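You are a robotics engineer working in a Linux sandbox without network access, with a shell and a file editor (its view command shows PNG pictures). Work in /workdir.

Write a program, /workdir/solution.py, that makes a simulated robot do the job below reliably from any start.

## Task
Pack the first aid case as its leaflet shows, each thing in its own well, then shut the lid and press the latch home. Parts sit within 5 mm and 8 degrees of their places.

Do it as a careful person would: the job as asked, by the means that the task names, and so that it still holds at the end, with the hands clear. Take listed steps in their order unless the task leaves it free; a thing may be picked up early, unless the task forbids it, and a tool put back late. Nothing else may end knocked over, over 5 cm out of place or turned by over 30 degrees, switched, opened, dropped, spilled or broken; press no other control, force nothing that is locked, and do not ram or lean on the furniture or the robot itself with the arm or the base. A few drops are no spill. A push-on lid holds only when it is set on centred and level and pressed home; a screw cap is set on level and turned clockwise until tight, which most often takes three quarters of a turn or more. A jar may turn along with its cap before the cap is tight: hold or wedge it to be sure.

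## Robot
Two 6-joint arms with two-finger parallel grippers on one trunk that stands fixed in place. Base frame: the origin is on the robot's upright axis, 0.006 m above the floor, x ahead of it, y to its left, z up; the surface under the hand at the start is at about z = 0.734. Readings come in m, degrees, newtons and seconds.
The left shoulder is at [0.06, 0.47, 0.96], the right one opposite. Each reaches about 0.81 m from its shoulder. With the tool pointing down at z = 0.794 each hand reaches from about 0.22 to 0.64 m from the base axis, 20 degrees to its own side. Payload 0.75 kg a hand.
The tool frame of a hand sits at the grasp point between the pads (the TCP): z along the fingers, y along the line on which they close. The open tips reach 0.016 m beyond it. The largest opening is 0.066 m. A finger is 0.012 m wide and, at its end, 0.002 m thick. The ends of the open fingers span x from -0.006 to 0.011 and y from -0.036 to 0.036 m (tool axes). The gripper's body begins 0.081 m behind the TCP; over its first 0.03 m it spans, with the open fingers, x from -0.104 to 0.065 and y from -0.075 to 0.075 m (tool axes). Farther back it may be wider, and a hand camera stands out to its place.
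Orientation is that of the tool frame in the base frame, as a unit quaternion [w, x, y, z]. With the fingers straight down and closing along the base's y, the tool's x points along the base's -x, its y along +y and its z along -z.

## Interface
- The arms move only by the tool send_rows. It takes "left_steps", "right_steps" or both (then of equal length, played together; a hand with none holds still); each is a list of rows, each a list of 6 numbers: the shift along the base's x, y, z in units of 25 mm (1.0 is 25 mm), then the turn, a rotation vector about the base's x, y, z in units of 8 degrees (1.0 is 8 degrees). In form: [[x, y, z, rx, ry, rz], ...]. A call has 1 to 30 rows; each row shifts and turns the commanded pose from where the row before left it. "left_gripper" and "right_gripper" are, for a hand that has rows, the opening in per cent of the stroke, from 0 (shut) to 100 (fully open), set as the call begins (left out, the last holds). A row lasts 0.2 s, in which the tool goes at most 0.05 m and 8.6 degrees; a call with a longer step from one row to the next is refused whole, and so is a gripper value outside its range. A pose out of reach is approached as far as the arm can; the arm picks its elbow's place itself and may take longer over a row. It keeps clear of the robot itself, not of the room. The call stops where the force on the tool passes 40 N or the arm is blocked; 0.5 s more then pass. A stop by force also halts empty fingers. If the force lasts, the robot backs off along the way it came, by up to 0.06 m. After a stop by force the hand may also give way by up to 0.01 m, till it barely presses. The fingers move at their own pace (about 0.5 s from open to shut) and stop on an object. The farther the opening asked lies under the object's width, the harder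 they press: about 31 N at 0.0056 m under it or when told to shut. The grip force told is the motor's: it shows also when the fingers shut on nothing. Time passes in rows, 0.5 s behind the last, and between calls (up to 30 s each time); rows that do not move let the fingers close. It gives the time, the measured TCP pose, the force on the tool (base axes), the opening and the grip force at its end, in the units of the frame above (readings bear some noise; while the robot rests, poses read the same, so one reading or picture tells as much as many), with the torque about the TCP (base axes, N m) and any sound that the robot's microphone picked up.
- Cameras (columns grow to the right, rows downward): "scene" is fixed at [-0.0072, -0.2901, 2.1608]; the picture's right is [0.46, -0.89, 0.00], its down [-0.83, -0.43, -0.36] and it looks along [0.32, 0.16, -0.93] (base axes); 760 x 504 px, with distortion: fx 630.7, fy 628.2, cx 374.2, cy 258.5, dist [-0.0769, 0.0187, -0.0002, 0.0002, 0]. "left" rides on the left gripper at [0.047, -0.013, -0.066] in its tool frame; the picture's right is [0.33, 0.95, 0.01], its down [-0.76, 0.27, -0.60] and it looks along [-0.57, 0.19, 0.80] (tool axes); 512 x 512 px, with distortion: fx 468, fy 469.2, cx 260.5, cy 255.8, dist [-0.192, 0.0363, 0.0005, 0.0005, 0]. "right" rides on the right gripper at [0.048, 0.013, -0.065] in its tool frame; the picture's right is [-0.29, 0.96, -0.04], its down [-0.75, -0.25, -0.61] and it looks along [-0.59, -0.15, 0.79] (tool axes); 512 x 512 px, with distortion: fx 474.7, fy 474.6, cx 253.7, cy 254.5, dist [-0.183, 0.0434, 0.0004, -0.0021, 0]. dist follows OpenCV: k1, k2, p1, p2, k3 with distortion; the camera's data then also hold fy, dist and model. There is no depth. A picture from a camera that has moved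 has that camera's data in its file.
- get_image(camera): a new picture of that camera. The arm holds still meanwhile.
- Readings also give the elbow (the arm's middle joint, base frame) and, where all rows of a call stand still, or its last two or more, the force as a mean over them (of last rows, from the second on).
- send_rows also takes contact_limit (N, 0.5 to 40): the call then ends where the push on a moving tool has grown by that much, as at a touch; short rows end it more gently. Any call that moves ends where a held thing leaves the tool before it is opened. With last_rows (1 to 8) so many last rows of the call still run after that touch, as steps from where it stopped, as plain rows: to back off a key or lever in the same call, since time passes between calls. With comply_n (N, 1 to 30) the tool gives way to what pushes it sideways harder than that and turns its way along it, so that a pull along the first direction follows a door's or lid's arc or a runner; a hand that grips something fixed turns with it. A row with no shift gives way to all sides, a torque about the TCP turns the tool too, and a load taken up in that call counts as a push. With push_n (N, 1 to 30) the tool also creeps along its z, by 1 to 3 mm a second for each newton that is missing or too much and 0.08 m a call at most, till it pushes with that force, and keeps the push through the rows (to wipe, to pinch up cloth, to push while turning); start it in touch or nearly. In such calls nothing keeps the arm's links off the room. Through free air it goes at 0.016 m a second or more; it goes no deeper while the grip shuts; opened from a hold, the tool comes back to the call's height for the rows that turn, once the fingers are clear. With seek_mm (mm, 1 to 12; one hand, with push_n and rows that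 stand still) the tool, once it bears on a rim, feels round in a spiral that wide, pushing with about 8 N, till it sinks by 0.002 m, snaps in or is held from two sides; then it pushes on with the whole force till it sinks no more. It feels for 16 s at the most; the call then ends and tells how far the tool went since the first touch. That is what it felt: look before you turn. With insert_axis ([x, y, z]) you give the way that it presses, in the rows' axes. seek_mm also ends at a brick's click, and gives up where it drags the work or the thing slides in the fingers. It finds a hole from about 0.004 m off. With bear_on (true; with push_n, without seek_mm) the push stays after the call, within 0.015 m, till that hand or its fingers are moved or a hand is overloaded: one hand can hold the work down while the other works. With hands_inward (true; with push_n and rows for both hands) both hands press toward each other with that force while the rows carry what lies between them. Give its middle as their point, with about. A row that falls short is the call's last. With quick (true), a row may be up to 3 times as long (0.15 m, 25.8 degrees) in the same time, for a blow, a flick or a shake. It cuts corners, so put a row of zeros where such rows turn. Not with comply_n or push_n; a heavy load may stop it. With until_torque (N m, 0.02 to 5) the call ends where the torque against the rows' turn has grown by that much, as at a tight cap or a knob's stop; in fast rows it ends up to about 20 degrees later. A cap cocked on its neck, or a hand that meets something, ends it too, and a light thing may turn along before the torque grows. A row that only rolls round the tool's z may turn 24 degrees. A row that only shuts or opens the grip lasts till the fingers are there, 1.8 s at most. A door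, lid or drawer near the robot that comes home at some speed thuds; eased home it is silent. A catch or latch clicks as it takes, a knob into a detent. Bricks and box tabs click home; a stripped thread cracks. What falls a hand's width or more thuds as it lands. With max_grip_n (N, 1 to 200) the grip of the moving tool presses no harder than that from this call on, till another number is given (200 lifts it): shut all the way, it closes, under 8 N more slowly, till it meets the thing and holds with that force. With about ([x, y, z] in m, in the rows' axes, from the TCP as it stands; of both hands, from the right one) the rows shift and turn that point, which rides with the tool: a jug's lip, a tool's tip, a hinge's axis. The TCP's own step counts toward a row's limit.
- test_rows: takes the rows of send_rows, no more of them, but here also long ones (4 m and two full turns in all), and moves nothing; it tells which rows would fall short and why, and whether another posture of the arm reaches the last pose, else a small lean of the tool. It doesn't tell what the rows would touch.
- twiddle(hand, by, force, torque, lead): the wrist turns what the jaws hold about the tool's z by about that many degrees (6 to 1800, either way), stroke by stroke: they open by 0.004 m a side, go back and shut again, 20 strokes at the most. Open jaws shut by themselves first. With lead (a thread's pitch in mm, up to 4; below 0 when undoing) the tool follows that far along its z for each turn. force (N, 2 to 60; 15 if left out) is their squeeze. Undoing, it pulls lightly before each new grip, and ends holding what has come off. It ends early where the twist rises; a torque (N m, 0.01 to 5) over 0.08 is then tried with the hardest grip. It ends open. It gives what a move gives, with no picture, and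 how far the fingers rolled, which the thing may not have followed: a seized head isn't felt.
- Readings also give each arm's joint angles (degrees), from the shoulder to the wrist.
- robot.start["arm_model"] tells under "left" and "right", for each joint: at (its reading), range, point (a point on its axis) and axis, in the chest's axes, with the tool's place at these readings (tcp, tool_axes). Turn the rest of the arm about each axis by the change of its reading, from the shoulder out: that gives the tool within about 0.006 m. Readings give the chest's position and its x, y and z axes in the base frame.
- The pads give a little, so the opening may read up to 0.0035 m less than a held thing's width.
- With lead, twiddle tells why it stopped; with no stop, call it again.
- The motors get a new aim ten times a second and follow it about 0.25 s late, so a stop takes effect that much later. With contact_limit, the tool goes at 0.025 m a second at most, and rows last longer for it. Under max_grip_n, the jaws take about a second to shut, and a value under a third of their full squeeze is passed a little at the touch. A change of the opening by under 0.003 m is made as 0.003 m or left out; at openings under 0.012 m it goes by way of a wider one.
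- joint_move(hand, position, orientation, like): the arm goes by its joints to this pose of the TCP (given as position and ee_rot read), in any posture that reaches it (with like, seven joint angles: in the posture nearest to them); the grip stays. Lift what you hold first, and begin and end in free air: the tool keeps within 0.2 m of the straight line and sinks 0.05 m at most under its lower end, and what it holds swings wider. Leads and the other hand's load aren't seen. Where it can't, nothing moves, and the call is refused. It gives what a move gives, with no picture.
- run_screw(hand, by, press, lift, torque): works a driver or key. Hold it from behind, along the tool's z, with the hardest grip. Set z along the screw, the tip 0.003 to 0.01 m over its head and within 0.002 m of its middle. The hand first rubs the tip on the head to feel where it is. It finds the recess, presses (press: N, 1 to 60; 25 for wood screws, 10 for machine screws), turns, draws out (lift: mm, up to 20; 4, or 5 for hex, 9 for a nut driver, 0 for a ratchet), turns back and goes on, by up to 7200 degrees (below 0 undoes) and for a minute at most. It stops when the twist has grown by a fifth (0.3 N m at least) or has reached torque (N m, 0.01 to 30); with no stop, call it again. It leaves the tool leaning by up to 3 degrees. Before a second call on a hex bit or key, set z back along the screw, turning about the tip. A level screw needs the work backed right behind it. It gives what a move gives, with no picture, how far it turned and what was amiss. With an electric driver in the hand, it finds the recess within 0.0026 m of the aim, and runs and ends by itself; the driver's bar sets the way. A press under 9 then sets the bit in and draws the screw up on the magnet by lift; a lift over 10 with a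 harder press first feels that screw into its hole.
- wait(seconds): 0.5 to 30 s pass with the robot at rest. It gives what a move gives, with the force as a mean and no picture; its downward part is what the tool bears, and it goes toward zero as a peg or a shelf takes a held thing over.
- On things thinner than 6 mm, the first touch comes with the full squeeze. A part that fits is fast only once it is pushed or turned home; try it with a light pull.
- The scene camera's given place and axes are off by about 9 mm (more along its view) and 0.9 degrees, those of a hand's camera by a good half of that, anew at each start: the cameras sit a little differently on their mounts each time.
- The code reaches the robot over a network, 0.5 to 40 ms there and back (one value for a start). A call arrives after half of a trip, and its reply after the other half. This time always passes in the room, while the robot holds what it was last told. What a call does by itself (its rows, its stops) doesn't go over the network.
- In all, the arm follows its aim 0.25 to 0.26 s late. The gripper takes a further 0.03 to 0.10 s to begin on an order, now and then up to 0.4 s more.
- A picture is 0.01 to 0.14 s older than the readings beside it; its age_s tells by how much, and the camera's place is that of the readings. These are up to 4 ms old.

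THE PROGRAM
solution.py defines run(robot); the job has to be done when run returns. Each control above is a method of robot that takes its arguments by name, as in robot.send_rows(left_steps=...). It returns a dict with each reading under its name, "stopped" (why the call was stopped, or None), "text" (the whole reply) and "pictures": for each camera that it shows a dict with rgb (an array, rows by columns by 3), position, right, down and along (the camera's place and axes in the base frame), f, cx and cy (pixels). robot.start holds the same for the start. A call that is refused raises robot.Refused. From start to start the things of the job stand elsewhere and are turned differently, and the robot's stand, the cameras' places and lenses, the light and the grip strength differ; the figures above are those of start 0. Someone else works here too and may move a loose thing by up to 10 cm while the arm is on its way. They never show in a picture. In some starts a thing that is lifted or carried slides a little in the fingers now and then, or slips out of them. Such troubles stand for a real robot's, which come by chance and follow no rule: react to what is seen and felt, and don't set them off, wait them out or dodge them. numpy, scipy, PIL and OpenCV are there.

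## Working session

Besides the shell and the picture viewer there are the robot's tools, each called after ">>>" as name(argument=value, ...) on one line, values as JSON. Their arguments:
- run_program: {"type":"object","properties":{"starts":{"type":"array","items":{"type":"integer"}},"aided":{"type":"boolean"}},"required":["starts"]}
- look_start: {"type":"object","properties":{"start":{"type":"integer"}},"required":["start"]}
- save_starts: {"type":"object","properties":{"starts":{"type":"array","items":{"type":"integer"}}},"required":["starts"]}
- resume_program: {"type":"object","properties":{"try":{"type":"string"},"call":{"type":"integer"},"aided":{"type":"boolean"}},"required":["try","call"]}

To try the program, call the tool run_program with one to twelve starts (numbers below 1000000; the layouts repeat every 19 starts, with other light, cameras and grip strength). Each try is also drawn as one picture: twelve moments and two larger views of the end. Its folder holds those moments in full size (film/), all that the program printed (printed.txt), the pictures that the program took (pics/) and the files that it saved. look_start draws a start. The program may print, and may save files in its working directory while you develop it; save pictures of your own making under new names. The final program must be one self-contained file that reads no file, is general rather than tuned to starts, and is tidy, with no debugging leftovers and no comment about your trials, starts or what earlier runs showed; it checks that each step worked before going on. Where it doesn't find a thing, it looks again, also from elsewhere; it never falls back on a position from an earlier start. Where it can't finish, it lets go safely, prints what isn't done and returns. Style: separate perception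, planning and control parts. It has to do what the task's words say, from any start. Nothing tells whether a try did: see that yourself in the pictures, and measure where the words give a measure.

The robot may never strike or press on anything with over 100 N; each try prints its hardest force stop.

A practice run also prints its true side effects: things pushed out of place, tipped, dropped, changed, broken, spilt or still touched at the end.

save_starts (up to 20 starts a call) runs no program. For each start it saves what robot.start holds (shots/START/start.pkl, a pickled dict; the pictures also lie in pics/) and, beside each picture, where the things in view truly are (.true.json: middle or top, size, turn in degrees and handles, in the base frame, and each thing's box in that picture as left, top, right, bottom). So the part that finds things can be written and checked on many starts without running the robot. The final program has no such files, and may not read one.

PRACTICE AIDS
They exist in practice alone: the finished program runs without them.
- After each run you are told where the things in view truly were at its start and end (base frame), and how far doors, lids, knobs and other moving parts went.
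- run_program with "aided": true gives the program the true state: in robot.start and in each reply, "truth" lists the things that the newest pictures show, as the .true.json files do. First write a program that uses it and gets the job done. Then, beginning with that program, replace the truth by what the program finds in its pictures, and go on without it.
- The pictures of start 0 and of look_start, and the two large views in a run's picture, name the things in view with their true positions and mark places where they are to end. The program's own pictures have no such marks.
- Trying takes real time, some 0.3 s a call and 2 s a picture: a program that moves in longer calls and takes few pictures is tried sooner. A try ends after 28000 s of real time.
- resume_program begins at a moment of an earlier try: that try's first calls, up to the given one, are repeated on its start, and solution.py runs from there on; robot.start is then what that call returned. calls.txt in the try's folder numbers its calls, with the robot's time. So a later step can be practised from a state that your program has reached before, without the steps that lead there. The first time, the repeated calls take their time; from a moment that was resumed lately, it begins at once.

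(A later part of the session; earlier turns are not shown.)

```bash
cd /workdir && wc -l src/*.py && cat src/70_job.py
```

```text
    85 src/00_geometry.py
   178 src/10_shape.py
   104 src/15_robot.py
   291 src/20_things.py
   210 src/30_edges.py
   296 src/35_world.py
   437 src/40_find.py
   243 src/50_plan.py
   458 src/55_tasks.py
   118 src/57_closing.py
   145 src/60_control.py
   564 src/70_job.py
    91 src/80_close.py
    83 src/90_run.py
  3303 total
PARKED = np.array([14, -20, 85, 0, 110, 0]) * DEG
ON_TABLE, ASKEW, TUMBLED = doubt(4, 4, 0.4, 0.3, 0.3, 6), doubt(4, 4, 5, 5, 5, 5), doubt(5, 5, 5, 10, 10, 10)
IN_GRIP, CANTED, SLIPPED = doubt(1.5, 0.6, 1.5, 2, 3, 2), doubt(2, 1, 2, 3, 5, 3), doubt(5, 0.5, 5, 1.5, 8, 1.5)


class Hands:
    """Moves the two arms about and looks at things with them."""

    def __init__(self, robot, world, motion, eyes):
        self.world, self.motion, self.eyes = world, motion, eyes
        self.arms = {}
        for hand in HANDS:
            self.arms[hand] = Arm(robot, world, hand, self.arms)

    def grip(self, hand, opening, squeeze=None):
        return self.arms[hand].grip(opening, squeeze)

    def slide(self, hand, tool, pace=0.02, **options):
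        self.arms[hand].follow([self.motion.line(hand, self.world.tool(hand), tool)], pace, **options)

    def settle(self, hand, tool, within):
        """Go to a pose and correct what the joints' friction leaves over."""
        side, overshot = np.zeros(3), False
        for attempt in range(5):
            miss = self.world.tool(hand)[:3, 3] - tool[:3, 3]
            if np.linalg.norm(miss * [1, 1, 0.4]) < within:
                break
            if miss @ side > 8 * MM or (attempt and np.linalg.norm(miss[:2]) > 8 * MM):
                raise Setback("something is in the hand's way")
            overshot = overshot or miss @ side < -3.5 * MM
            side = Z if overshot else unit(miss)
            if overshot:  # it would swing to and fro, so from now on it comes from above
                self.slide(hand, shift(z=max(miss[2], 7 * MM)) @ tool, 0.01, learning=0.0)
            self.slide(hand, tool, 0.01, learning=0.9 if overshot else 0.6)

    def go(self, hand, q):
        route = self.motion.route(hand, q)
        if route is None:
            raise Setback("no free way for the arm")
        self.arms[hand].follow([via[None] for via in route])

    def way_out(self, hand, tool, without=(), least=0.03, grazes=(1,)):
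        body, obstacles = Body.now(self.world, hand), Obstacles.around(self.world, without)
        for graze in grazes:
            if (pose := self.motion.way_out(body, obstacles, tool, least, graze * MM)) is not None:
                return pose
        raise Setback("no room for the hand")

    def back_off(self, hand, tool, without=()):
        return shift(*self.motion.back_off(Body.now(self.world, hand), Obstacles.around(self.world, without), tool))

    def withdraw(self, hand, without=()):
        self.slide(hand, self.way_out(hand, self.world.tool(hand), without, 0.02, (1, 3, 8, 20, 100)), 0.012)

    def park(self, hand):
        if travel(self.world.joints(hand), PARKED * MIRROR[hand]) > 0.05:
            self.go(hand, PARKED * MIRROR[hand])

    def rise(self, hand, height=0.16):
        """Go straight up as far as there is room, to pass over whatever may stand near, and park."""
        world = self.world
        tools = shift(z=np.arange(0, world.table + height - world.tool(hand)[2, 3], 0.01)) @ world.tool(hand)
        q = solve_joints(hand, tools)
        gap = Obstacles.around(world, arm=other_hand(hand)).clearance(Body.now(world, hand), q)
        clear = (gap >= np.minimum(gap[:1], 0.01)) & np.isfinite(self.motion.strain(hand, q)) & (travel(q, q[:1]) < 0.35)
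        if clear[:3].sum() == 3:
            self.slide(hand, tools[np.logical_and.accumulate(clear)][-1])
        self.park(hand)

    def look_at(self, hand, points, distance, least=0.0, **preferences):
        """A view of the points from a good place, or None if the hand can get to none."""
        if not self.world.load(hand) and self.world.stances[hand].opening < STROKE - 4 * MM:
            self.grip(hand, STROKE)
        for q, share in self.motion.viewpoints(hand, points, distance, **preferences)[:5]:
            if share > least and self.motion.route(hand, q):
                self.go(hand, q)
                return self.eyes.take(hand)
        return None

    def look_with_either(self, hand, points, distance, **preferences):
        """A view by this hand or, failing that, by the other."""
        for seer in (hand, other_hand(hand)):
            self.park(other_hand(seer))
            if view := self.look_at(seer, points, distance, **preferences):
                return view
        return None


class Survey:
    """Finds out where everything is, and how the arms err."""

    def __init__(self, world, hands, eyes, finder):
        self.world, self.hands, self.eyes, self.finder = world, hands, eyes, finder

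    def take_stock(self):
        """Find whatever has not been found yet or has gone astray."""
        world = self.world
        views = [] if world.leaflet else self.begin()
        for thing in [thing for thing in world.things if thing.astray]:
            for hand in HANDS:
                self.hands.rise(hand)
            (self.find_case_again if thing.kind is CASE else self.find_again)(thing)
        self.search(views)
        world.unknown = 0.0

    def begin(self):
        """Find the case, the table and the leaflet; gives the views taken on the way."""
        world, views = self.world, []
        world.things = []
        for hand in HANDS:
            self.hands.rise(hand, 0.42)
        area = np.mgrid[0.27:0.8:0.035, -0.78:0.6:0.035, 0:1].reshape(3, -1).T + (world.table + 0.015) * Z
        for y, hand in itertools.product((0, -0.2, 0.2, -0.4, 0.4), HANDS):
            self.hands.park(other_hand(hand))
            patch = area[np.linalg.norm(area[:, :2] - area[:, :2].mean(0) - (0, y), axis=1) < 0.25]
            if view := self.hands.look_at(hand, patch, 0.45, effort=0.05):
                views.append(view)
                if self.finder.things([CASE], [view], doubt(10, 10, 0.3, 0.1, 0.1, 5)):
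                    break
        else:
            raise Setback("the case is nowhere to be seen", 10)
        world.loosen(world.first(CASE), doubt(40, 40, 0, 0, 0, 6))
        self.eyes.confirm(view, world.first(CASE))
        for hand in (view.hand, other_hand(view.hand)):
            views += self.calibrate(hand)
        list(self.sweep(area, views, 0.45, 8))
        self.finder.desk(views)
        self.finder.leaflet(views)
        world.unknown = 0.125
        return views

    def calibrate(self, hand):
        """Look at the case with the wrist turned in many ways."""
        case, views, good = self.world.first(CASE), [], 0
        for roll in (0, 70, 140, -70, -140, -30, 30, 100, -100):
            near = np.array([45, 0, 70, 0, 90, roll]) * DEG * MIRROR[hand]
            view = self.hands.look_at(hand, self.world.points(case), 0.38, near=near, effort=1.0)
            if view:
                views.append(view)
                good += bool(self.eyes.confirm(view, case))
            if good == 5:
                break
        self.hands.park(hand)
        return views

    def sweep(self, area, views, distance, most):
        """Adds views, and yields them, till nearly all free points of the area are seen twice."""
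        world = self.world
        if world.first(CASE):
            local = carry(scaled(inverse(world.within(CASE, np.eye(4))), 1), area)
            area = area[(block_distance(local - CASE_BULK.middle, CASE_BULK.blocks[0, 3:]) > 0.01) | (local[:, 2] > 0.04)]
        seen = sum((self.eyes.in_sight(view, area) for view in views), np.zeros(len(area)))
        for _ in range(most):
            wanted = np.vstack([area[seen < 2], area[seen < 1]])
            if len(wanted) < 0.03 * len(area) + 1:
                break
            left = wanted[:, 1] > -0.03
            hand = HANDS[int(left.mean() < 0.5)]
            self.hands.park(other_hand(hand))
            view = self.hands.look_at(hand, wanted[left == (hand == "left")], distance, effort=0.05)
            if view:
                views.append(view)
                seen += self.eyes.in_sight(view, area)
                yield view

    def search(self, views):
        """Find all that is missing on the table, and make sure of each thing by a closer look."""
        world = self.world
        area = carry(shift(z=world.table + 0.015) @ world.desk, np.mgrid[-0.33:0.25:0.03, -0.58:0.59:0.03, 0:1].reshape(3, -1).T)
        area, case = area[world.over_desk(area)], world.pose(world.first(CASE))
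        behind_lid = carry(case, np.mgrid[-0.12:0.13:0.03, 0.13:0.21:0.035, 0.01:0.06:0.04].reshape(3, -1).T)
        for distance in (0.42, 0.38, 0.33, 0.28):
            if world.missing():
                views = views or [*self.sweep(area, [], distance, 10), *self.look_around(behind_lid, 0.3)]
                self.make_sure(self.finder.things(world.missing(), views, ON_TABLE))
                views.clear()
            if world.missing() and distance < 0.35:
                self.find_fallen(case[:3, 3])
        if world.missing():
            raise Setback("not found: " + ", ".join(kind.name for kind in world.missing()), 7)

    def look_around(self, points, distance):
        """Yields views of the points from four different sides."""
        places = []
        for hand in sorted(2 * HANDS):
            self.hands.park(other_hand(hand))
            if view := self.hands.look_at(hand, points, distance, unlike=places):
                places.append(self.world.camera(view)[:3, 3])
                yield view

    def find_case_again(self, case):
        self.world.unknown = 0.3
        if not any(map(self.finder.moved_case, self.look_around(self.world.points(case), 0.45))):
            raise Setback("the case is nowhere to be seen", 10)
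        case.astray, self.world.unknown = False, 0.125

    def find_again(self, thing):
        """Look for a thing around where it was; if that fails, it counts as missing."""
        world, kind = self.world, thing.kind
        place, contents = world.pose(thing)[:3, 3] * [1, 1, 0], world.contents(thing)
        world.things = [other for other in world.things if other is not thing and other not in contents]
        around = np.mgrid[-0.12:0.13:0.03, -0.12:0.13:0.03, 0:1].reshape(3, -1).T
        around = around[np.linalg.norm(around, axis=1) < 0.135] + place + (world.table + 0.015) * Z
        world.unknown = 0.125
        self.make_sure(map(self.study, self.finder.things([kind], list(self.sweep(around, [], 0.32, 4)), ON_TABLE)))
        if kind in world.missing():
            self.find_fallen(place)
        for other in contents:
            other.holder = world.first(kind) if other.holder is thing else other.holder
        world.things += contents * bool(world.first(kind))

    def find_fallen(self, place):
        """Look near a place for missing things that lie in or on others."""
        world, case = self.world, self.world.first(CASE)
        points = np.mgrid[-0.09:0.1:0.03, -0.09:0.1:0.03, 0:1].reshape(3, -1).T + (*place[:2], world.table + 0.08)
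        views = []
        for view in self.look_around(points, 0.28):
            self.eyes.confirm(view, case)
            views.append(view)
        self.make_sure(map(self.study, self.finder.things(world.missing(), views, TUMBLED, place)))
        for thing, seat in itertools.product(world.things, SEATS):
            if seat.kind is thing.kind and not thing.seat and seat.takes(world.pose(thing), world.seat_pose(seat)):
                world.put(thing, world.pose(thing), doubt(*seat.play), world.first(seat.holder))
                thing.seat = seat

    def study(self, thing):
        """A thing that has fallen may lean on others: see from all sides whether such a pose fits clearly better."""
        world = self.world
        if views := list(self.look_around(world.points(thing), 0.25)):
            believed = inverse(world.frame(None)) @ world.pose(thing)
            mark, pose = self.eyes.best_fit(views, thing, believed, TUMBLED)
            if mark > max(1.18 * self.eyes.suppose(views, thing, believed, ON_TABLE)[0], 0.35):
                world.put(thing, world.frame(None) @ pose, TUMBLED / 3)
        return thing

    def make_sure(self, things):
        world, waiting = self.world, sorted(things, key=lambda thing: self.world.pose(thing)[1, 3])
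        doubted = []
        while waiting:
            first = waiting[0]
            place = world.pose(first)[:3, 3]
            group = [thing for thing in waiting
                     if np.linalg.norm(world.pose(thing)[:3, 3] - place) < 0.15 and first not in doubted]
            hand = HANDS[int(place[1] < 0)]
            self.hands.park(other_hand(hand))
            view = self.hands.look_at(hand, np.vstack([world.points(thing, most=20) for thing in group + [first]]), 0.26)
            if view:
                self.eyes.confirm(view, world.first(CASE))
                for thing in [thing for thing in waiting if self.eyes.certain(view, thing)]:
                    waiting.remove(thing)
                    if thing.kind.prints and not self.read_print(thing, view) and thing.kind is WHITE_CARTON:
                        world.things.remove(thing)
            if first in waiting and first in doubted:
                waiting.remove(first)
                world.things.remove(first)
            doubted.append(first)

    def read_print(self, thing, view):
        """Find by its print which way up a carton is, as its outline doesn't show that; tells whether any print shows."""
        world, twins = self.world, thing.kind.lookalikes
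        marks = 0.05 * (world.pose(thing) @ twins)[:, 2, 2]
        for view in itertools.chain([view], self.look_around(world.points(thing), 0.22)):
            if (match := self.eyes.examine(view, thing)) and match.score > 0.3:
                marks += [self.eyes.legibility(view, thing, match.pose @ twin) for twin in twins]
            if np.diff(np.sort(marks))[-1] > 0.25:
                break
        twin = twins[marks.argmax()]
        heights = np.abs([thing.anchor[2, :3], (thing.anchor @ twin)[2, :3]]) @ thing.kind.shape.half
        thing.anchor = shift(z=heights[1] - heights[0]) @ thing.anchor @ twin
        return marks.max() > 0.2


class Packer:
    """Carries out single moves of things."""

    def __init__(self, world, hands, eyes, planner):
        self.world, self.hands, self.eyes, self.planner = world, hands, eyes, planner
        self.widths = dict.fromkeys(HANDS, 0.0)  # of what each hand gripped last

    def review(self, view, thing):
        """Check the case and the loose things in a view; tells whether `thing` is where it should be."""
        world = self.world
        others = [other for other in world.things if other is not thing and (other.holder is None or other.kind is TRAY)]
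        for other in others:
            self.eyes.confirm(view, other)
        return self.eyes.confirm(view, thing)
< truncated lines 303-307 >
...park(other_hand(hand))
        planned = world.pose(thing)
        world.loosen(thing, doubt(2, 2, 0, 0, 0, 2))
        view = hands.look_at(hand, world.points(thing), 0.13 + 1.5 * thing.kind.shape.reach,
                             near=solve_joints(hand, planned @ move.grip), effort=1.0, slant=(0, 60))
        if view and self.review(view, thing) is False:
            raise lost(thing)
        obstacles = Obstacles.around(world, [thing, *move.nudged] if move.width > 0.01 else [])
        plays = np.array([12] if move.nudged else [24, 18, 12]) * MM
        plays = plays if np.allclose(move.grip, move.held) else np.array([STROKE])
        hands.grip(hand, hands.motion.opening(hand, obstacles, world.pose(thing) @ move.grip, move.width + plays))
        back = hands.back_off(hand, world.pose(thing) @ move.grip, move.nudged)
        hands.go(hand, solve_joints(hand, hands.way_out(hand, back @ world.pose(thing) @ move.grip, move.nudged, 0.02)))
        hands.slide(hand, back @ world.pose(thing) @ move.grip, 0.012, learning=0.7)
        if self.review(self.eyes.take(hand), thing) is False:
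            raise lost(thing)
        tool = world.pose(thing) @ move.grip
        tips = [carry(tool, finger_points(side, world.stances[hand].opening, [16])) for side in (-1, 1)]
        hands.settle(hand, shift(z=max(world.table + 3 * MM - np.array(tips)[..., 2].min(), 0)) @ tool, within)
        self.widths[hand] = move.width

    def seize(self, move, squeeze):
        self.straddle(move)
        kind = move.thing.kind
        width = self.hands.grip(move.hand, move.width - kind.pinch, squeeze)
        self.widths[move.hand] = max(width, move.width)
        if not max(move.width - (27 if kind.soft else 20) * MM, MM) < width < move.width + 8 * MM:
            raise Setback(f"the grip on the {kind.name} failed")

    def centre(self, move, thing):
        """Pinch a thing lightly in its well and shift it to the middle."""
        hands, hand = self.hands, move.hand
        self.straddle(move, 0.6 * MM)
        middle = self.world.pose(thing.holder) @ move.held
        hands.grip(hand, move.width - 4 * MM, thing.kind.squeeze)
        try:
            hands.settle(hand, middle, 0.9 * MM)
        finally:
            hands.grip(hand, move.width)  # any wider, and the fingers could wedge in the well
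            hands.slide(hand, shift(z=8 * MM) @ middle, 0.006, learning=0.0)
        hands.grip(hand, STROKE)
        hands.withdraw(hand)
        self.world.put(thing, self.world.seat_pose(move.goal), doubt(*move.goal.play), thing.holder)
        self.verify(move)

    def pick(self, move):
        world, hand, thing = self.world, move.hand, move.thing
        thing.tried += (world.pose(thing) @ move.grip,)
        self.seize(move, thing.kind.squeeze)
        slip = to_step(inverse(world.tool(hand)) @ world.pose(thing) @ move.held) * [1, 0, 1, 0, 1, 0]
        world.put(thing, world.tool(hand) @ to_pose(slip) @ inverse(move.held), IN_GRIP * (1 + thing.kind.soft), hand)
        thing.seat, thing.tried = None, ()

    def slide_case(self, move):
        world, hands, hand, case = self.world, self.hands, move.hand, move.thing
        self.seize(move, 15.0 if move.width > WEDGED else CASE.squeeze)  # a hard grip aslant would tip it
        grip, before = inverse(world.pose(case)) @ world.tool(hand), world.pose(case)
        try:
            hands.slide(hand, shift(z=-MM) @ move.goal @ shift(z=(before - move.goal)[2, 3]) @ grip, 0.008, learning=0.0)
        finally:
            hands.grip(hand, move.width + PICK_PLAY)
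            step = to_step(inverse(before) @ world.tool(hand) @ inverse(grip)) * [1, 1, 0, 0, 0, 1]
            world.put(case, before @ to_pose(step), doubt(7, 7, 0.3, 0.1, 0.1, 7))
        hands.slide(hand, hands.back_off(hand, world.tool(hand)) @ world.tool(hand), 0.012)
        hands.withdraw(hand)

    def canted(self, view, thing):
        """Whether a view suggests that a held thing has turned in the jaws; if so, its pose is doubted."""
        suspect = not thing.kind.soft and self.eyes.has_moved(view, thing, CANTED)
        self.world.loosen(thing, suspect * CANTED)
        return suspect

    def inspect_load(self, hand):
        """Measure with the hand's own camera how the held thing sits in the fingers."""
        world, arm, thing = self.world, self.hands.arms[hand], self.world.load(hand)
        view = self.eyes.take(hand)
        world.loosen(thing, doubt(0.7, 0.2, 0.7, 0.4, 1.5, 0.4))
        canted = self.canted(view, thing)
        if seen := self.review(view, thing):
            world.loosen(thing, (canted or thing.kind is TRAY) * CANTED / 2)
        else:
            world.loosen(thing, SLIPPED)
            if seen := self.eyes.confirm(view, thing):
                world.loosen(thing, SLIPPED)
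        if not seen and thing.kind.dented:  # pinched too lightly for the jaws to tell whether it is still there
            arm.grip(0.0, thing.kind.squeeze)
            if arm.holds():
                world.squeezed.add(thing.kind)
        if not arm.holds() or not (seen or arm.presses()):
            world.put(thing, world.pose(thing), ON_TABLE)
            raise lost(thing)

    def witness(self, hand, seat, enough):
        """Let the other hand look at the held thing from the side, till its foot's place is known well enough."""
        world, thing, holder = self.world, self.world.load(hand), self.world.first(seat.holder)
        foot = np.r_[inverse(world.pose(thing))[:3, 2] * -seat.kind.rests[seat.rest][2, 3], 1]
        world.loosen(thing, thing.kind.soft * doubt(1, 1, 1, 2, 2, 1))
        for _ in range(1 + 2 * thing.kind.soft):
            spread = world.uncertainty(
                lambda state: (inverse(world.pose(holder, state)) @ world.pose(thing, state) @ foot)[:, :2])
            sizes, axes = np.linalg.eigh(spread)
            if np.sqrt(sizes[1]) < enough:
                break
            points = np.vstack([world.points(thing, most=50), world.points(world.first(CASE), most=15)])
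            arc = np.arange(0, 181, 30)[:, None] * DEG
            blind = points.mean(0) + np.cos(arc) * (world.pose(holder)[:3, :2] @ axes[:, 1]) + np.sin(arc) * Z
            view = self.hands.look_at(other_hand(hand), points, 0.22, 0.1, slant=(25, 80), rises=(-0.05, 0.0, 0.05),
                                      effort=0.05, unlike=blind)
            if view:
                self.canted(view, thing)
                if self.review(view, thing) is False:
                    world.loosen(thing, 2 * IN_GRIP)
                    self.eyes.confirm(view, thing)

    def measure_load(self, hand, seat, enough):
        """Tells how far the held thing turns out to have shifted in the fingers."""
        thing = self.world.load(hand)
        before = self.world.in_hand(thing)
        self.inspect_load(hand)
        if seat:
            self.witness(hand, seat, enough)
        return offset(thing.kind, before, self.world.in_hand(thing))

    def place(self, move):
        world, hands, hand, thing, goal = self.world, self.hands, move.hand, move.thing, move.goal
        seat = goal if isinstance(goal, Seat) else None

        def holder():
            return world.holder_pose(seat) if seat else shift(z=world.table)

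        def aim(lift):
            return shift(z=lift) @ holder() @ target @ inverse(world.in_hand(thing))

        hands.withdraw(hand, move.nudged)
        self.inspect_load(hand)
        for attempt in range(5):
            pose = self.planner.placing(thing, move.width, goal)
            if pose is None:
                raise Setback(f"the {thing.kind.name} sits badly in the fingers")
            target, lift = inverse(holder()) @ pose, 0.012
            if seat:
                bottom = world.points(thing, world.seat_pose(seat))[:, 2].min()
                lift = max(bottom + seat.depth * MM * world.scale - world.points(thing, pose)[:, 2].min() + 0.006, 0.0)
            hands.park(other_hand(hand))
            hands.go(hand, solve_joints(hand, hands.way_out(hand, aim(lift), least=0.02)))
            if self.measure_load(hand, seat, 2.5 * MM) > 3 * MM and attempt < 2:
                continue
            hands.park(other_hand(hand))
            entry = world.tool(hand)[:3, 3] - aim(lift)[:3, 3]
            for part in (0.8, 0.3, 0.0)[int(np.linalg.norm(entry) < 0.05):]:
                hands.slide(hand, shift(*part * entry * [part, part, 1]) @ aim(lift), 0.012, learning=0.7)
            if seat:
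                self.measure_load(hand, seat, (0.45 + 0.2 * seat.play[0]) * MM)
            if hands.motion.reaches(hand, np.array([aim(lift), aim(0.0)])):
                hands.settle(hand, aim(lift), (0.8 if seat else 5) * MM)
                if self.lower(hand, aim, lift, holder()[:3, 0] * (seat.sidestep * MM if seat else 0)):
                    break
                hands.slide(hand, aim(lift), 0.01)
            hands.park(other_hand(hand))
            hands.withdraw(hand)
        else:
            raise Setback(f"the {thing.kind.name} won't go in")
        self.let_go(move, seat)

    def lower(self, hand, aim, lift, sidestep):
        """Lower the held thing by stages; tells whether it went all the way."""
        height = (lift - 0.02 + 2 * np.linalg.norm(sidestep)) * (lift > 0.028)
        self.hands.slide(hand, aim(height), 0.006, learning=0.0)
        self.inspect_load(hand)
        if self.world.tool(hand)[2, 3] - aim(height)[2, 3] > max(0.4 * (lift - height), 5 * MM):
            return False
        if sidestep.any():
            self.hands.slide(hand, shift(*sidestep) @ aim(height), 0.006, learning=0.0)
        if height:
            self.hands.slide(hand, shift(*sidestep / 2) @ aim(0.0), 0.008, learning=0.0)
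        return not height or self.world.tool(hand)[2, 3] - aim(0.0)[2, 3] < 7 * MM

    def let_go(self, move, seat):
        world, hands, hand, thing = self.world, self.hands, move.hand, move.thing
        pose = world.pose(thing)
        obstacles, openings = Obstacles.around(world), move.width + thing.kind.release + np.array([11, 7, 3, 0]) * MM
        opening = hands.grip(hand, hands.motion.opening(hand, obstacles, world.tool(hand), openings))
        ideal = (world.seat_pose(seat) if seat else move.goal) @ thing.kind.symmetry
        ideal = ideal[np.argmin(np.linalg.norm(ideal - pose, axis=(1, 2)))]
        world.put(thing, ideal, doubt(2.5, 2.5, 2.5, 3, 3, 3) if seat else ON_TABLE, seat and world.first(seat.holder))
        if opening < move.width + 3 * MM:
            hands.slide(hand, shift(z=0.01) @ world.tool(hand), 0.006, learning=0.0)
            hands.grip(hand, hands.motion.opening(hand, obstacles, world.tool(hand), openings + 4 * MM))
        hands.park(other_hand(hand))
        hands.slide(hand, hands.back_off(hand, world.tool(hand)) @ world.tool(hand), 0.012)
        hands.withdraw(hand)

    def verify(self, move):
        thing = move.thing
        for _ in range(2):
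            view = self.hands.look_with_either(move.hand, self.world.points(thing), 0.15 + 1.5 * thing.kind.shape.reach)
            if view and self.review(view, thing):
                return
        raise lost(thing)

    def verify_seat(self, hand, thing, seat):
        """Weigh, in one view or more, whether the thing sits in its seat or askew."""
        world, views = self.world, []
        ideal, thing.seat = scaled(seat.pose, world.scale), None
        for _ in range(3):
            view = self.hands.look_with_either(hand, world.points(thing), 0.14 + 1.5 * thing.kind.shape.reach, slant=(10, 45),
                                               unlike=[world.camera(view)[:3, 3] for view in views])
            if not view:
                break
            views.append(view)
            related = self.review(view, thing.holder) or len(views) > 1
            seated, _ = self.eyes.suppose(views, thing, ideal, doubt(*seat.play))
            free, pose = self.eyes.suppose(views, thing, ideal, ASKEW)
            rival = self.eyes.best_fit(views, thing, shift(z=7 * MM) @ ideal, ASKEW)
            allowance = 0.8 if seat.takes(pose, ideal) or len(views) > 1 else 1
            if related and seated > max(seat.proof, allowance * free, 0.72 * rival[0]):
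                world.put(thing, world.seat_pose(seat), doubt(*seat.play), thing.holder)
                self.eyes.confirm(view, thing)
                thing.seat = seat
                return
        if not views:
            raise lost(thing)
        free, pose = rival if rival[0] > 1.15 * free else (free, pose)
        close = seat.takes(pose, ideal)
        if free < (0.8 * seat.proof if close else 0.35):
            raise lost(thing)
        world.put(thing, world.holder_pose(seat) @ pose, doubt(1, 1, 1, 1, 1, 1), thing.holder)
        if not close:
            raise Setback(f"the {thing.kind.name} sits askew")
        thing.seat = seat

    def free(self, hand):
        """After a setback: put down what the hand holds, and bring it out into the open."""
        world, hands, thing = self.world, self.hands, self.world.load(hand)
        width = self.widths[hand]
        if thing:
            self.inspect_load(hand)
            for rests in (thing.kind.rests[:1], thing.kind.rests):
                spots = self.planner.spots(thing, Obstacles.around(world), rests)
                goal = self.planner.placing(thing, width, spots) if len(spots) else None
                if goal is not None:
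                    move = Move(thing, hand, None, None, width, goal, 0.0)
                    self.place(move)
                    return self.verify(move)
            raise Setback(f"there is no place to put the {thing.kind.name} down")
        astray = [thing for thing in world.things if thing.astray and thing.kind is not CASE]
        obstacles = Obstacles.around(world, astray)
        if hands.arms[hand].gripped is not None:
            hands.grip(hand, hands.motion.opening(hand, obstacles, world.tool(hand), width + np.array([16, 12, 8]) * MM))
        if obstacles.clearance(Body.now(world, hand), world.joints(hand)[None])[0] < 0.015:
            hands.withdraw(hand, astray)

    def abandon(self, hand):
        """The last resort: lower the held thing till it touches something, and let go of it there."""
        world, hands, thing, above = self.world, self.hands, self.world.load(hand), self.world.tool(hand)
        with suppress(Setback):
            hands.slide(hand, shift(z=world.table - world.points(thing)[:, 2].min()) @ above,
                        0.005, learning=0.0, contact_limit=20)
        hands.grip(hand, self.widths[hand] + 16 * MM)
        world.put(thing, world.pose(thing), TUMBLED)
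        hands.slide(hand, above)

    def carry_out(self, move):
        if move.thing.kind is CASE:
            self.slide_case(move)
        else:
            self.pick(move)
            self.place(move)
        if isinstance(move.goal, Seat):
            self.verify_seat(move.hand, move.thing, move.goal)
        else:
            self.verify(move)
```

```bash
cd /workdir && cat src/35_world.py
```

```text
@dataclass(eq=False)
class Thing:
    kind: Kind
    slot: slice  # its six numbers in the world's state
    holder: object = None  # None on the table, else a hand or another thing
    anchor: np.ndarray = None  # pose in the holder, before the state's correction
    seat: Seat = None  # set once it is packed
    astray: bool = False  # it has to be looked for
    tried: tuple = ()  # tool poses from which it could not be taken up


@dataclass
class Stance:
    """What an arm reads: joint angles, the way each joint last moved, the gripper's opening."""
    q: np.ndarray
    sense: np.ndarray
    opening: float


@dataclass
class View:
    hand: str
    picture: Picture
    stances: dict
    classes: np.ndarray = None

    def cells(self, points):
        """Column and row in `classes` of points in the camera's frame."""
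        cells = np.clip(self.picture.project(points) / 2 + 0.5, 0, self.picture.size // 2 - 1).astype(int)
        return cells[..., 0], cells[..., 1]


ARM_DOUBT = np.r_[np.array([1.5, 0.8, 0.8, 3.2, 1.5, 3.2]) * DEG,  # zero error of each joint
                  np.array([0.05, 0.05, 0.07, 0.15, 0.08, 0.15]) * DEG,  # its play
                  np.array([0.05, 0.05, 0.07, 0.12, 0.12, 0.15]) * DEG,  # its error of the moment
                  [4 * MM] * 3, [0.4 * DEG] * 3]  # the camera on its mount
ZERO, PLAY, DRIFT, MOUNT = ({hand: slice(24 * h + 6 * k, 24 * h + 6 * k + 6) for h, hand in enumerate(HANDS)}
                            for k in range(4))
HEIGHT, SCALE = 48, 49


def doubt(x, y, z, about_x, about_y, about_z):
    return np.array([x * MM, y * MM, z * MM, about_x * DEG, about_y * DEG, about_z * DEG])


def read_tool(reply, hand):
    pose = shift(*reply[f"{hand}_position"])
    pose[:3, :3] = Rotation.from_quat(np.roll(reply[f"{hand}_ee_rot"], -1)).as_matrix()
    return pose


def read_camera(picture):
    pose = shift(*picture["position"])
    pose[:3, :3] = Rotation.from_matrix(np.array([picture[k] for k in ("right", "down", "along")]).T).as_matrix()
    return pose


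def read_joints(reply, hand):
    """From the tool's pose, which is read more finely than the angles are."""
    return solve_joints(hand, read_tool(reply, hand))


class World:
    """A Kalman filter over the errors of arms and cameras, the table and the poses of all things."""

    def __init__(self, start):
        self.mounts = {hand: inverse(read_tool(start, hand)) @ read_camera(start["pictures"][hand]) for hand in HANDS}
        self.stances = {hand: Stance(read_joints(start, hand), np.zeros(6), start[f"{hand}_width"]) for hand in HANDS}
        self.lenses = {hand: Picture(start["pictures"][hand]) for hand in HANDS}
        for hand, lens in self.lenses.items():
            border = cv2.erode(lens.valid.astype(np.uint8), np.ones((41, 41)), borderValue=0)
            lens.valid = (border > 0) & ~lens.fingers(self.mounts[hand], STROKE, 20)
        self.state = np.r_[np.zeros(48), 0.738, 0.98]
        self.covariance = np.diag(np.r_[ARM_DOUBT, ARM_DOUBT, 0.012, 0.04] ** 2)
        self.things = []
        self.lid, self.latch = 110 * DEG, 70 * DEG
        self.desk = shift(0.57, 0.02) @ turn(2, 4 * DEG)  # the middle of the table, at first with its walls as near as may be
        self.leaflet = None  # shape and pose
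        self.ghosts = []  # shapes and poses of what may still be where it was
        self.squeezed = set()  # the kinds of things that the jaws have dented
        self.unknown = 0.3  # how tall the things on the table may be that are not found yet

    @property
    def table(self):
        return self.state[HEIGHT]

    @property
    def scale(self):
        return self.state[SCALE]

    def all(self, kind):
        return [thing for thing in self.things if thing.kind is kind]

    def first(self, kind):
        return next(iter(self.all(kind)), None)

    def looks(self, kind):
        return kind.dented if kind in self.squeezed else kind.shape

    def zero(self, hand):
        return self.state[ZERO[hand]]

    def joints(self, hand, state=None, stances=None):
        state, stance = self.state if state is None else state, (stances or self.stances)[hand]
        return stance.q + state[..., ZERO[hand]] - stance.sense * state[..., PLAY[hand]] + state[..., DRIFT[hand]]

    def tool(self, hand, state=None, stances=None):
        return tool_pose(hand, self.joints(hand, state, stances))

    def mount(self, hand, state=None):
        return self.mounts[hand] @ to_pose((self.state if state is None else state)[..., MOUNT[hand]])

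    def camera(self, view, state=None):
        return self.tool(view.hand, state, view.stances) @ self.mount(view.hand, state)

    def pose(self, thing, state=None, stances=None):
        state = self.state if state is None else state
        frame, stretch = self._holder_frame(thing.holder, state, stances)
        place = shift(*np.moveaxis(thing.anchor[:3, 3] * stretch, -1, 0))
        return frame @ place @ to_pose(state[..., thing.slot]) @ scaled(thing.anchor, 0)

    def _holder_frame(self, holder, state, stances):
        """The holder's pose, and how an offset from it grows with the size of the things."""
        growth = state[..., SCALE, None] - 1
        if holder is None:
            return shift(z=state[..., HEIGHT]), 1 + growth * Z
        if holder in HANDS:
            return self.tool(holder, state, stances), 1 + 0 * growth
        return self.pose(holder, state, stances), 1 + growth

    def frame(self, holder):
        return self._holder_frame(holder, self.state, None)[0]

    def within(self, kind, pose):
        """A pose in the model of the case or the tray, taken to the base frame."""
        return self.pose(self.first(kind)) @ scaled(pose, self.scale)

    def holder_pose(self, seat):
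        """The pose of the seat's holder, once that is packed itself."""
        if seat.holder is TRAY and not self.filled(TRAY_SEAT):
            return self.within(CASE, TRAY_SEAT.pose)
        return self.pose(self.first(seat.holder))

    def seat_pose(self, seat):
        return self.holder_pose(seat) @ scaled(seat.pose, self.scale)

    def filled(self, seat):
        return any(thing.seat is seat for thing in self.things)

    def loose(self):
        return [thing for thing in self.things if thing.kind is not CASE and not thing.seat]

    def contents(self, holder):
        direct = [thing for thing in self.things if thing.holder is holder]
        return direct + [inner for thing in direct for inner in self.contents(thing)]

    def load(self, hand):
        return next((thing for thing in self.things if thing.holder == hand), None)

    def in_hand(self, thing):
        return inverse(self.tool(thing.holder)) @ self.pose(thing)

    def points(self, thing, pose=None, most=150):
        return carry(self.pose(thing) if pose is None else pose, thin_out(thing.kind.shape.skin, most) * self.scale)

    def covers(self):
        """Shape and pose of the lid and of the latch."""
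        if not self.first(CASE):
            return []
        return [(LID, self.within(CASE, lid_pose(self.lid))), (LATCH.shape, self.within(CASE, latch_pose(self.lid, self.latch)))]

    def over_desk(self, points):
        """Whether points lie over the table, and not behind the leaflet."""
        inside = np.all(np.abs(carry(inverse(self.desk), points)[:, :2]) < DESK, 1)
        if self.leaflet:
            local = carry(inverse(self.leaflet[1]), points)
            inside &= (local[:, 2] > 5 * MM) | (np.abs(local[:, 1]) > self.leaflet[0].half[1])
        return inside

    def solids(self, camera, without=(), stances=None):
        """All that can hide a thing from a camera, as shapes with poses in it, in model units."""
        stances = stances or self.stances
        placed = [(thing.kind.shape, self.pose(thing, None, stances)) for thing in self.things if thing not in without]
        placed += [(hand_shape(stances[hand].opening, self.scale), self.tool(hand, None, stances)) for hand in HANDS]
        placed += [] if self.first(LATCH) else self.covers()[1:]
        return [(shape, scaled(inverse(camera) @ pose, 1 / self.scale)) for shape, pose in placed]

    def add(self, kind, pose, spread, holder=None):
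        count = len(self.state)
        thing = Thing(kind, slice(count, count + 6))
        self.state, self.covariance = np.pad(self.state, (0, 6)), np.pad(self.covariance, (0, 6))
        self.things.append(thing)
        self.put(thing, pose, spread, holder)
        return thing

    @contextmanager
    def supposing(self):
        """Whatever is added, moved or learnt inside this block is forgotten after it."""
        before = self.state.copy(), self.covariance.copy(), list(self.things), self.lid, self.latch
        fields = [dict(vars(thing)) for thing in self.things]
        try:
            yield
        finally:
            self.state, self.covariance, self.things, self.lid, self.latch = before
            for thing, values in zip(self.things, fields):
                vars(thing).update(values)

    def uncertainty(self, quantity):
        """The covariance of something that depends on the state."""
        values = quantity(self.state + 1e-5 * np.eye(len(self.state) + 1)[:, 1:])
        slope = (values[1:] - values[0]) / 1e-5
        return slope.T @ self.covariance @ slope

    def missing(self):
        kinds = [CASE] + [seat.kind for seat in SEATS]
        for thing in self.things:
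            kinds.remove(thing.kind)
        return kinds

    def put(self, thing, pose, spread, holder=None):
        """Believe afresh that the thing is at this pose; `spread` is along the holder's axes."""
        frame, stretch = self._holder_frame(holder, self.state, None)
        thing.holder, thing.anchor = holder, inverse(frame) @ pose
        thing.anchor[:3, 3] /= stretch
        self._fade(thing.slot, 0.0, np.zeros(6))
        self.loosen(thing, spread)

    def loosen(self, thing, spread):
        """Allow that the thing has moved; one that is held turns about the pads."""
        root = np.diag(spread)
        if thing.holder in HANDS:
            root[:3, 3:] = np.cross(root[3:, 3:], thing.anchor[:3, 3] - PAD).T
        self.covariance[thing.slot, thing.slot] += root @ root.T

    def _fade(self, slot, kept, spread):
        self.state[slot] *= kept
        self.covariance[slot] *= kept
        self.covariance[:, slot] *= kept
        self.covariance[slot, slot] += np.diag((1 - kept ** 2) * spread ** 2)

    def move(self, hand, q, opening):
        """Take in new readings of an arm."""
        before = self.stances[hand]
        change = q - before.q
        self.stances = {**self.stances, hand: Stance(q, np.clip(before.sense + change / (0.2 * DEG), -1, 1), opening)}
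        self.forget_drift(hand, np.exp(-np.linalg.norm(change) / (25 * DEG)))

    def forget_drift(self, hand, kept=0.0):
        self._fade(DRIFT[hand], kept, ARM_DOUBT[12:18])

    def seen_from(self, view, thing, state=None):
        """The thing's pose in the camera, in the units of its model."""
        state = self.state if state is None else state
        return scaled(inverse(self.camera(view, state)) @ self.pose(thing, state, view.stances), 1 / state[..., SCALE])

    def _linearise(self, view, thing, about, state):
        nudged = state + 1e-5 * np.eye(len(state) + 1)[:, 1:]
        steps = to_step(inverse(about) @ self.seen_from(view, thing, nudged))
        return steps[0], (steps[1:] - steps[0]).T / 1e-5

    def match(self, view, thing):
        """Fit the thing's model to the picture, within what is believed of its pose."""
        believed = self.seen_from(view, thing)
        slope = self._linearise(view, thing, believed, self.state)[1]
        spread = np.linalg.cholesky(slope @ self.covariance @ slope.T + model_doubt(thing, believed))
        camera = self.camera(view)
        return fit_pose(view.picture, self.looks(thing.kind), believed, spread,
                        self.solids(camera, [thing], view.stances), camera[2, :3])

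    def absorb(self, view, thing, match):
        """Correct the state by a match."""
        damping = np.linalg.inv(np.eye(6) + match.normal @ model_doubt(thing, match.about))
        normal, pull, state = damping @ match.normal, damping @ match.pull, self.state
        for _ in range(3):
            step, slope = self._linearise(view, thing, match.about, state)
            lever = self.covariance @ slope.T
            gain = lever @ np.linalg.inv(np.eye(6) + normal @ slope @ lever)
            state = self.state + gain @ (pull - normal @ (step + slope @ (self.state - state)))
        shrink = gain @ normal @ lever.T
        self.state, self.covariance = state, self.covariance - (shrink + shrink.T) / 2


def model_doubt(thing, pose):
    """How far a fit at this pose in a camera may err.

    A squeezed roll seems nearer or farther than it is, and seen end on it hardly tells how it leans.
    """
    covariance = np.diag(doubt(0.25, 0.25, 0.25, 0.08, 0.08, 0.08) ** 2)
    if thing.kind.soft and thing.holder in HANDS:
        eye = inverse(pose)[:3, 3]
        for error in (np.r_[0.05 * eye, 0, 0, 0], np.r_[0, 0, 0, 8 * DEG * np.cross(Z, unit(eye))]):
            covariance += np.outer(error, error)
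        covariance += np.diag(doubt(6, 6, 0, 8, 8, 0) ** 2) * np.exp(-(np.hypot(*eye[:2]) / 0.024) ** 2)
    return covariance
```

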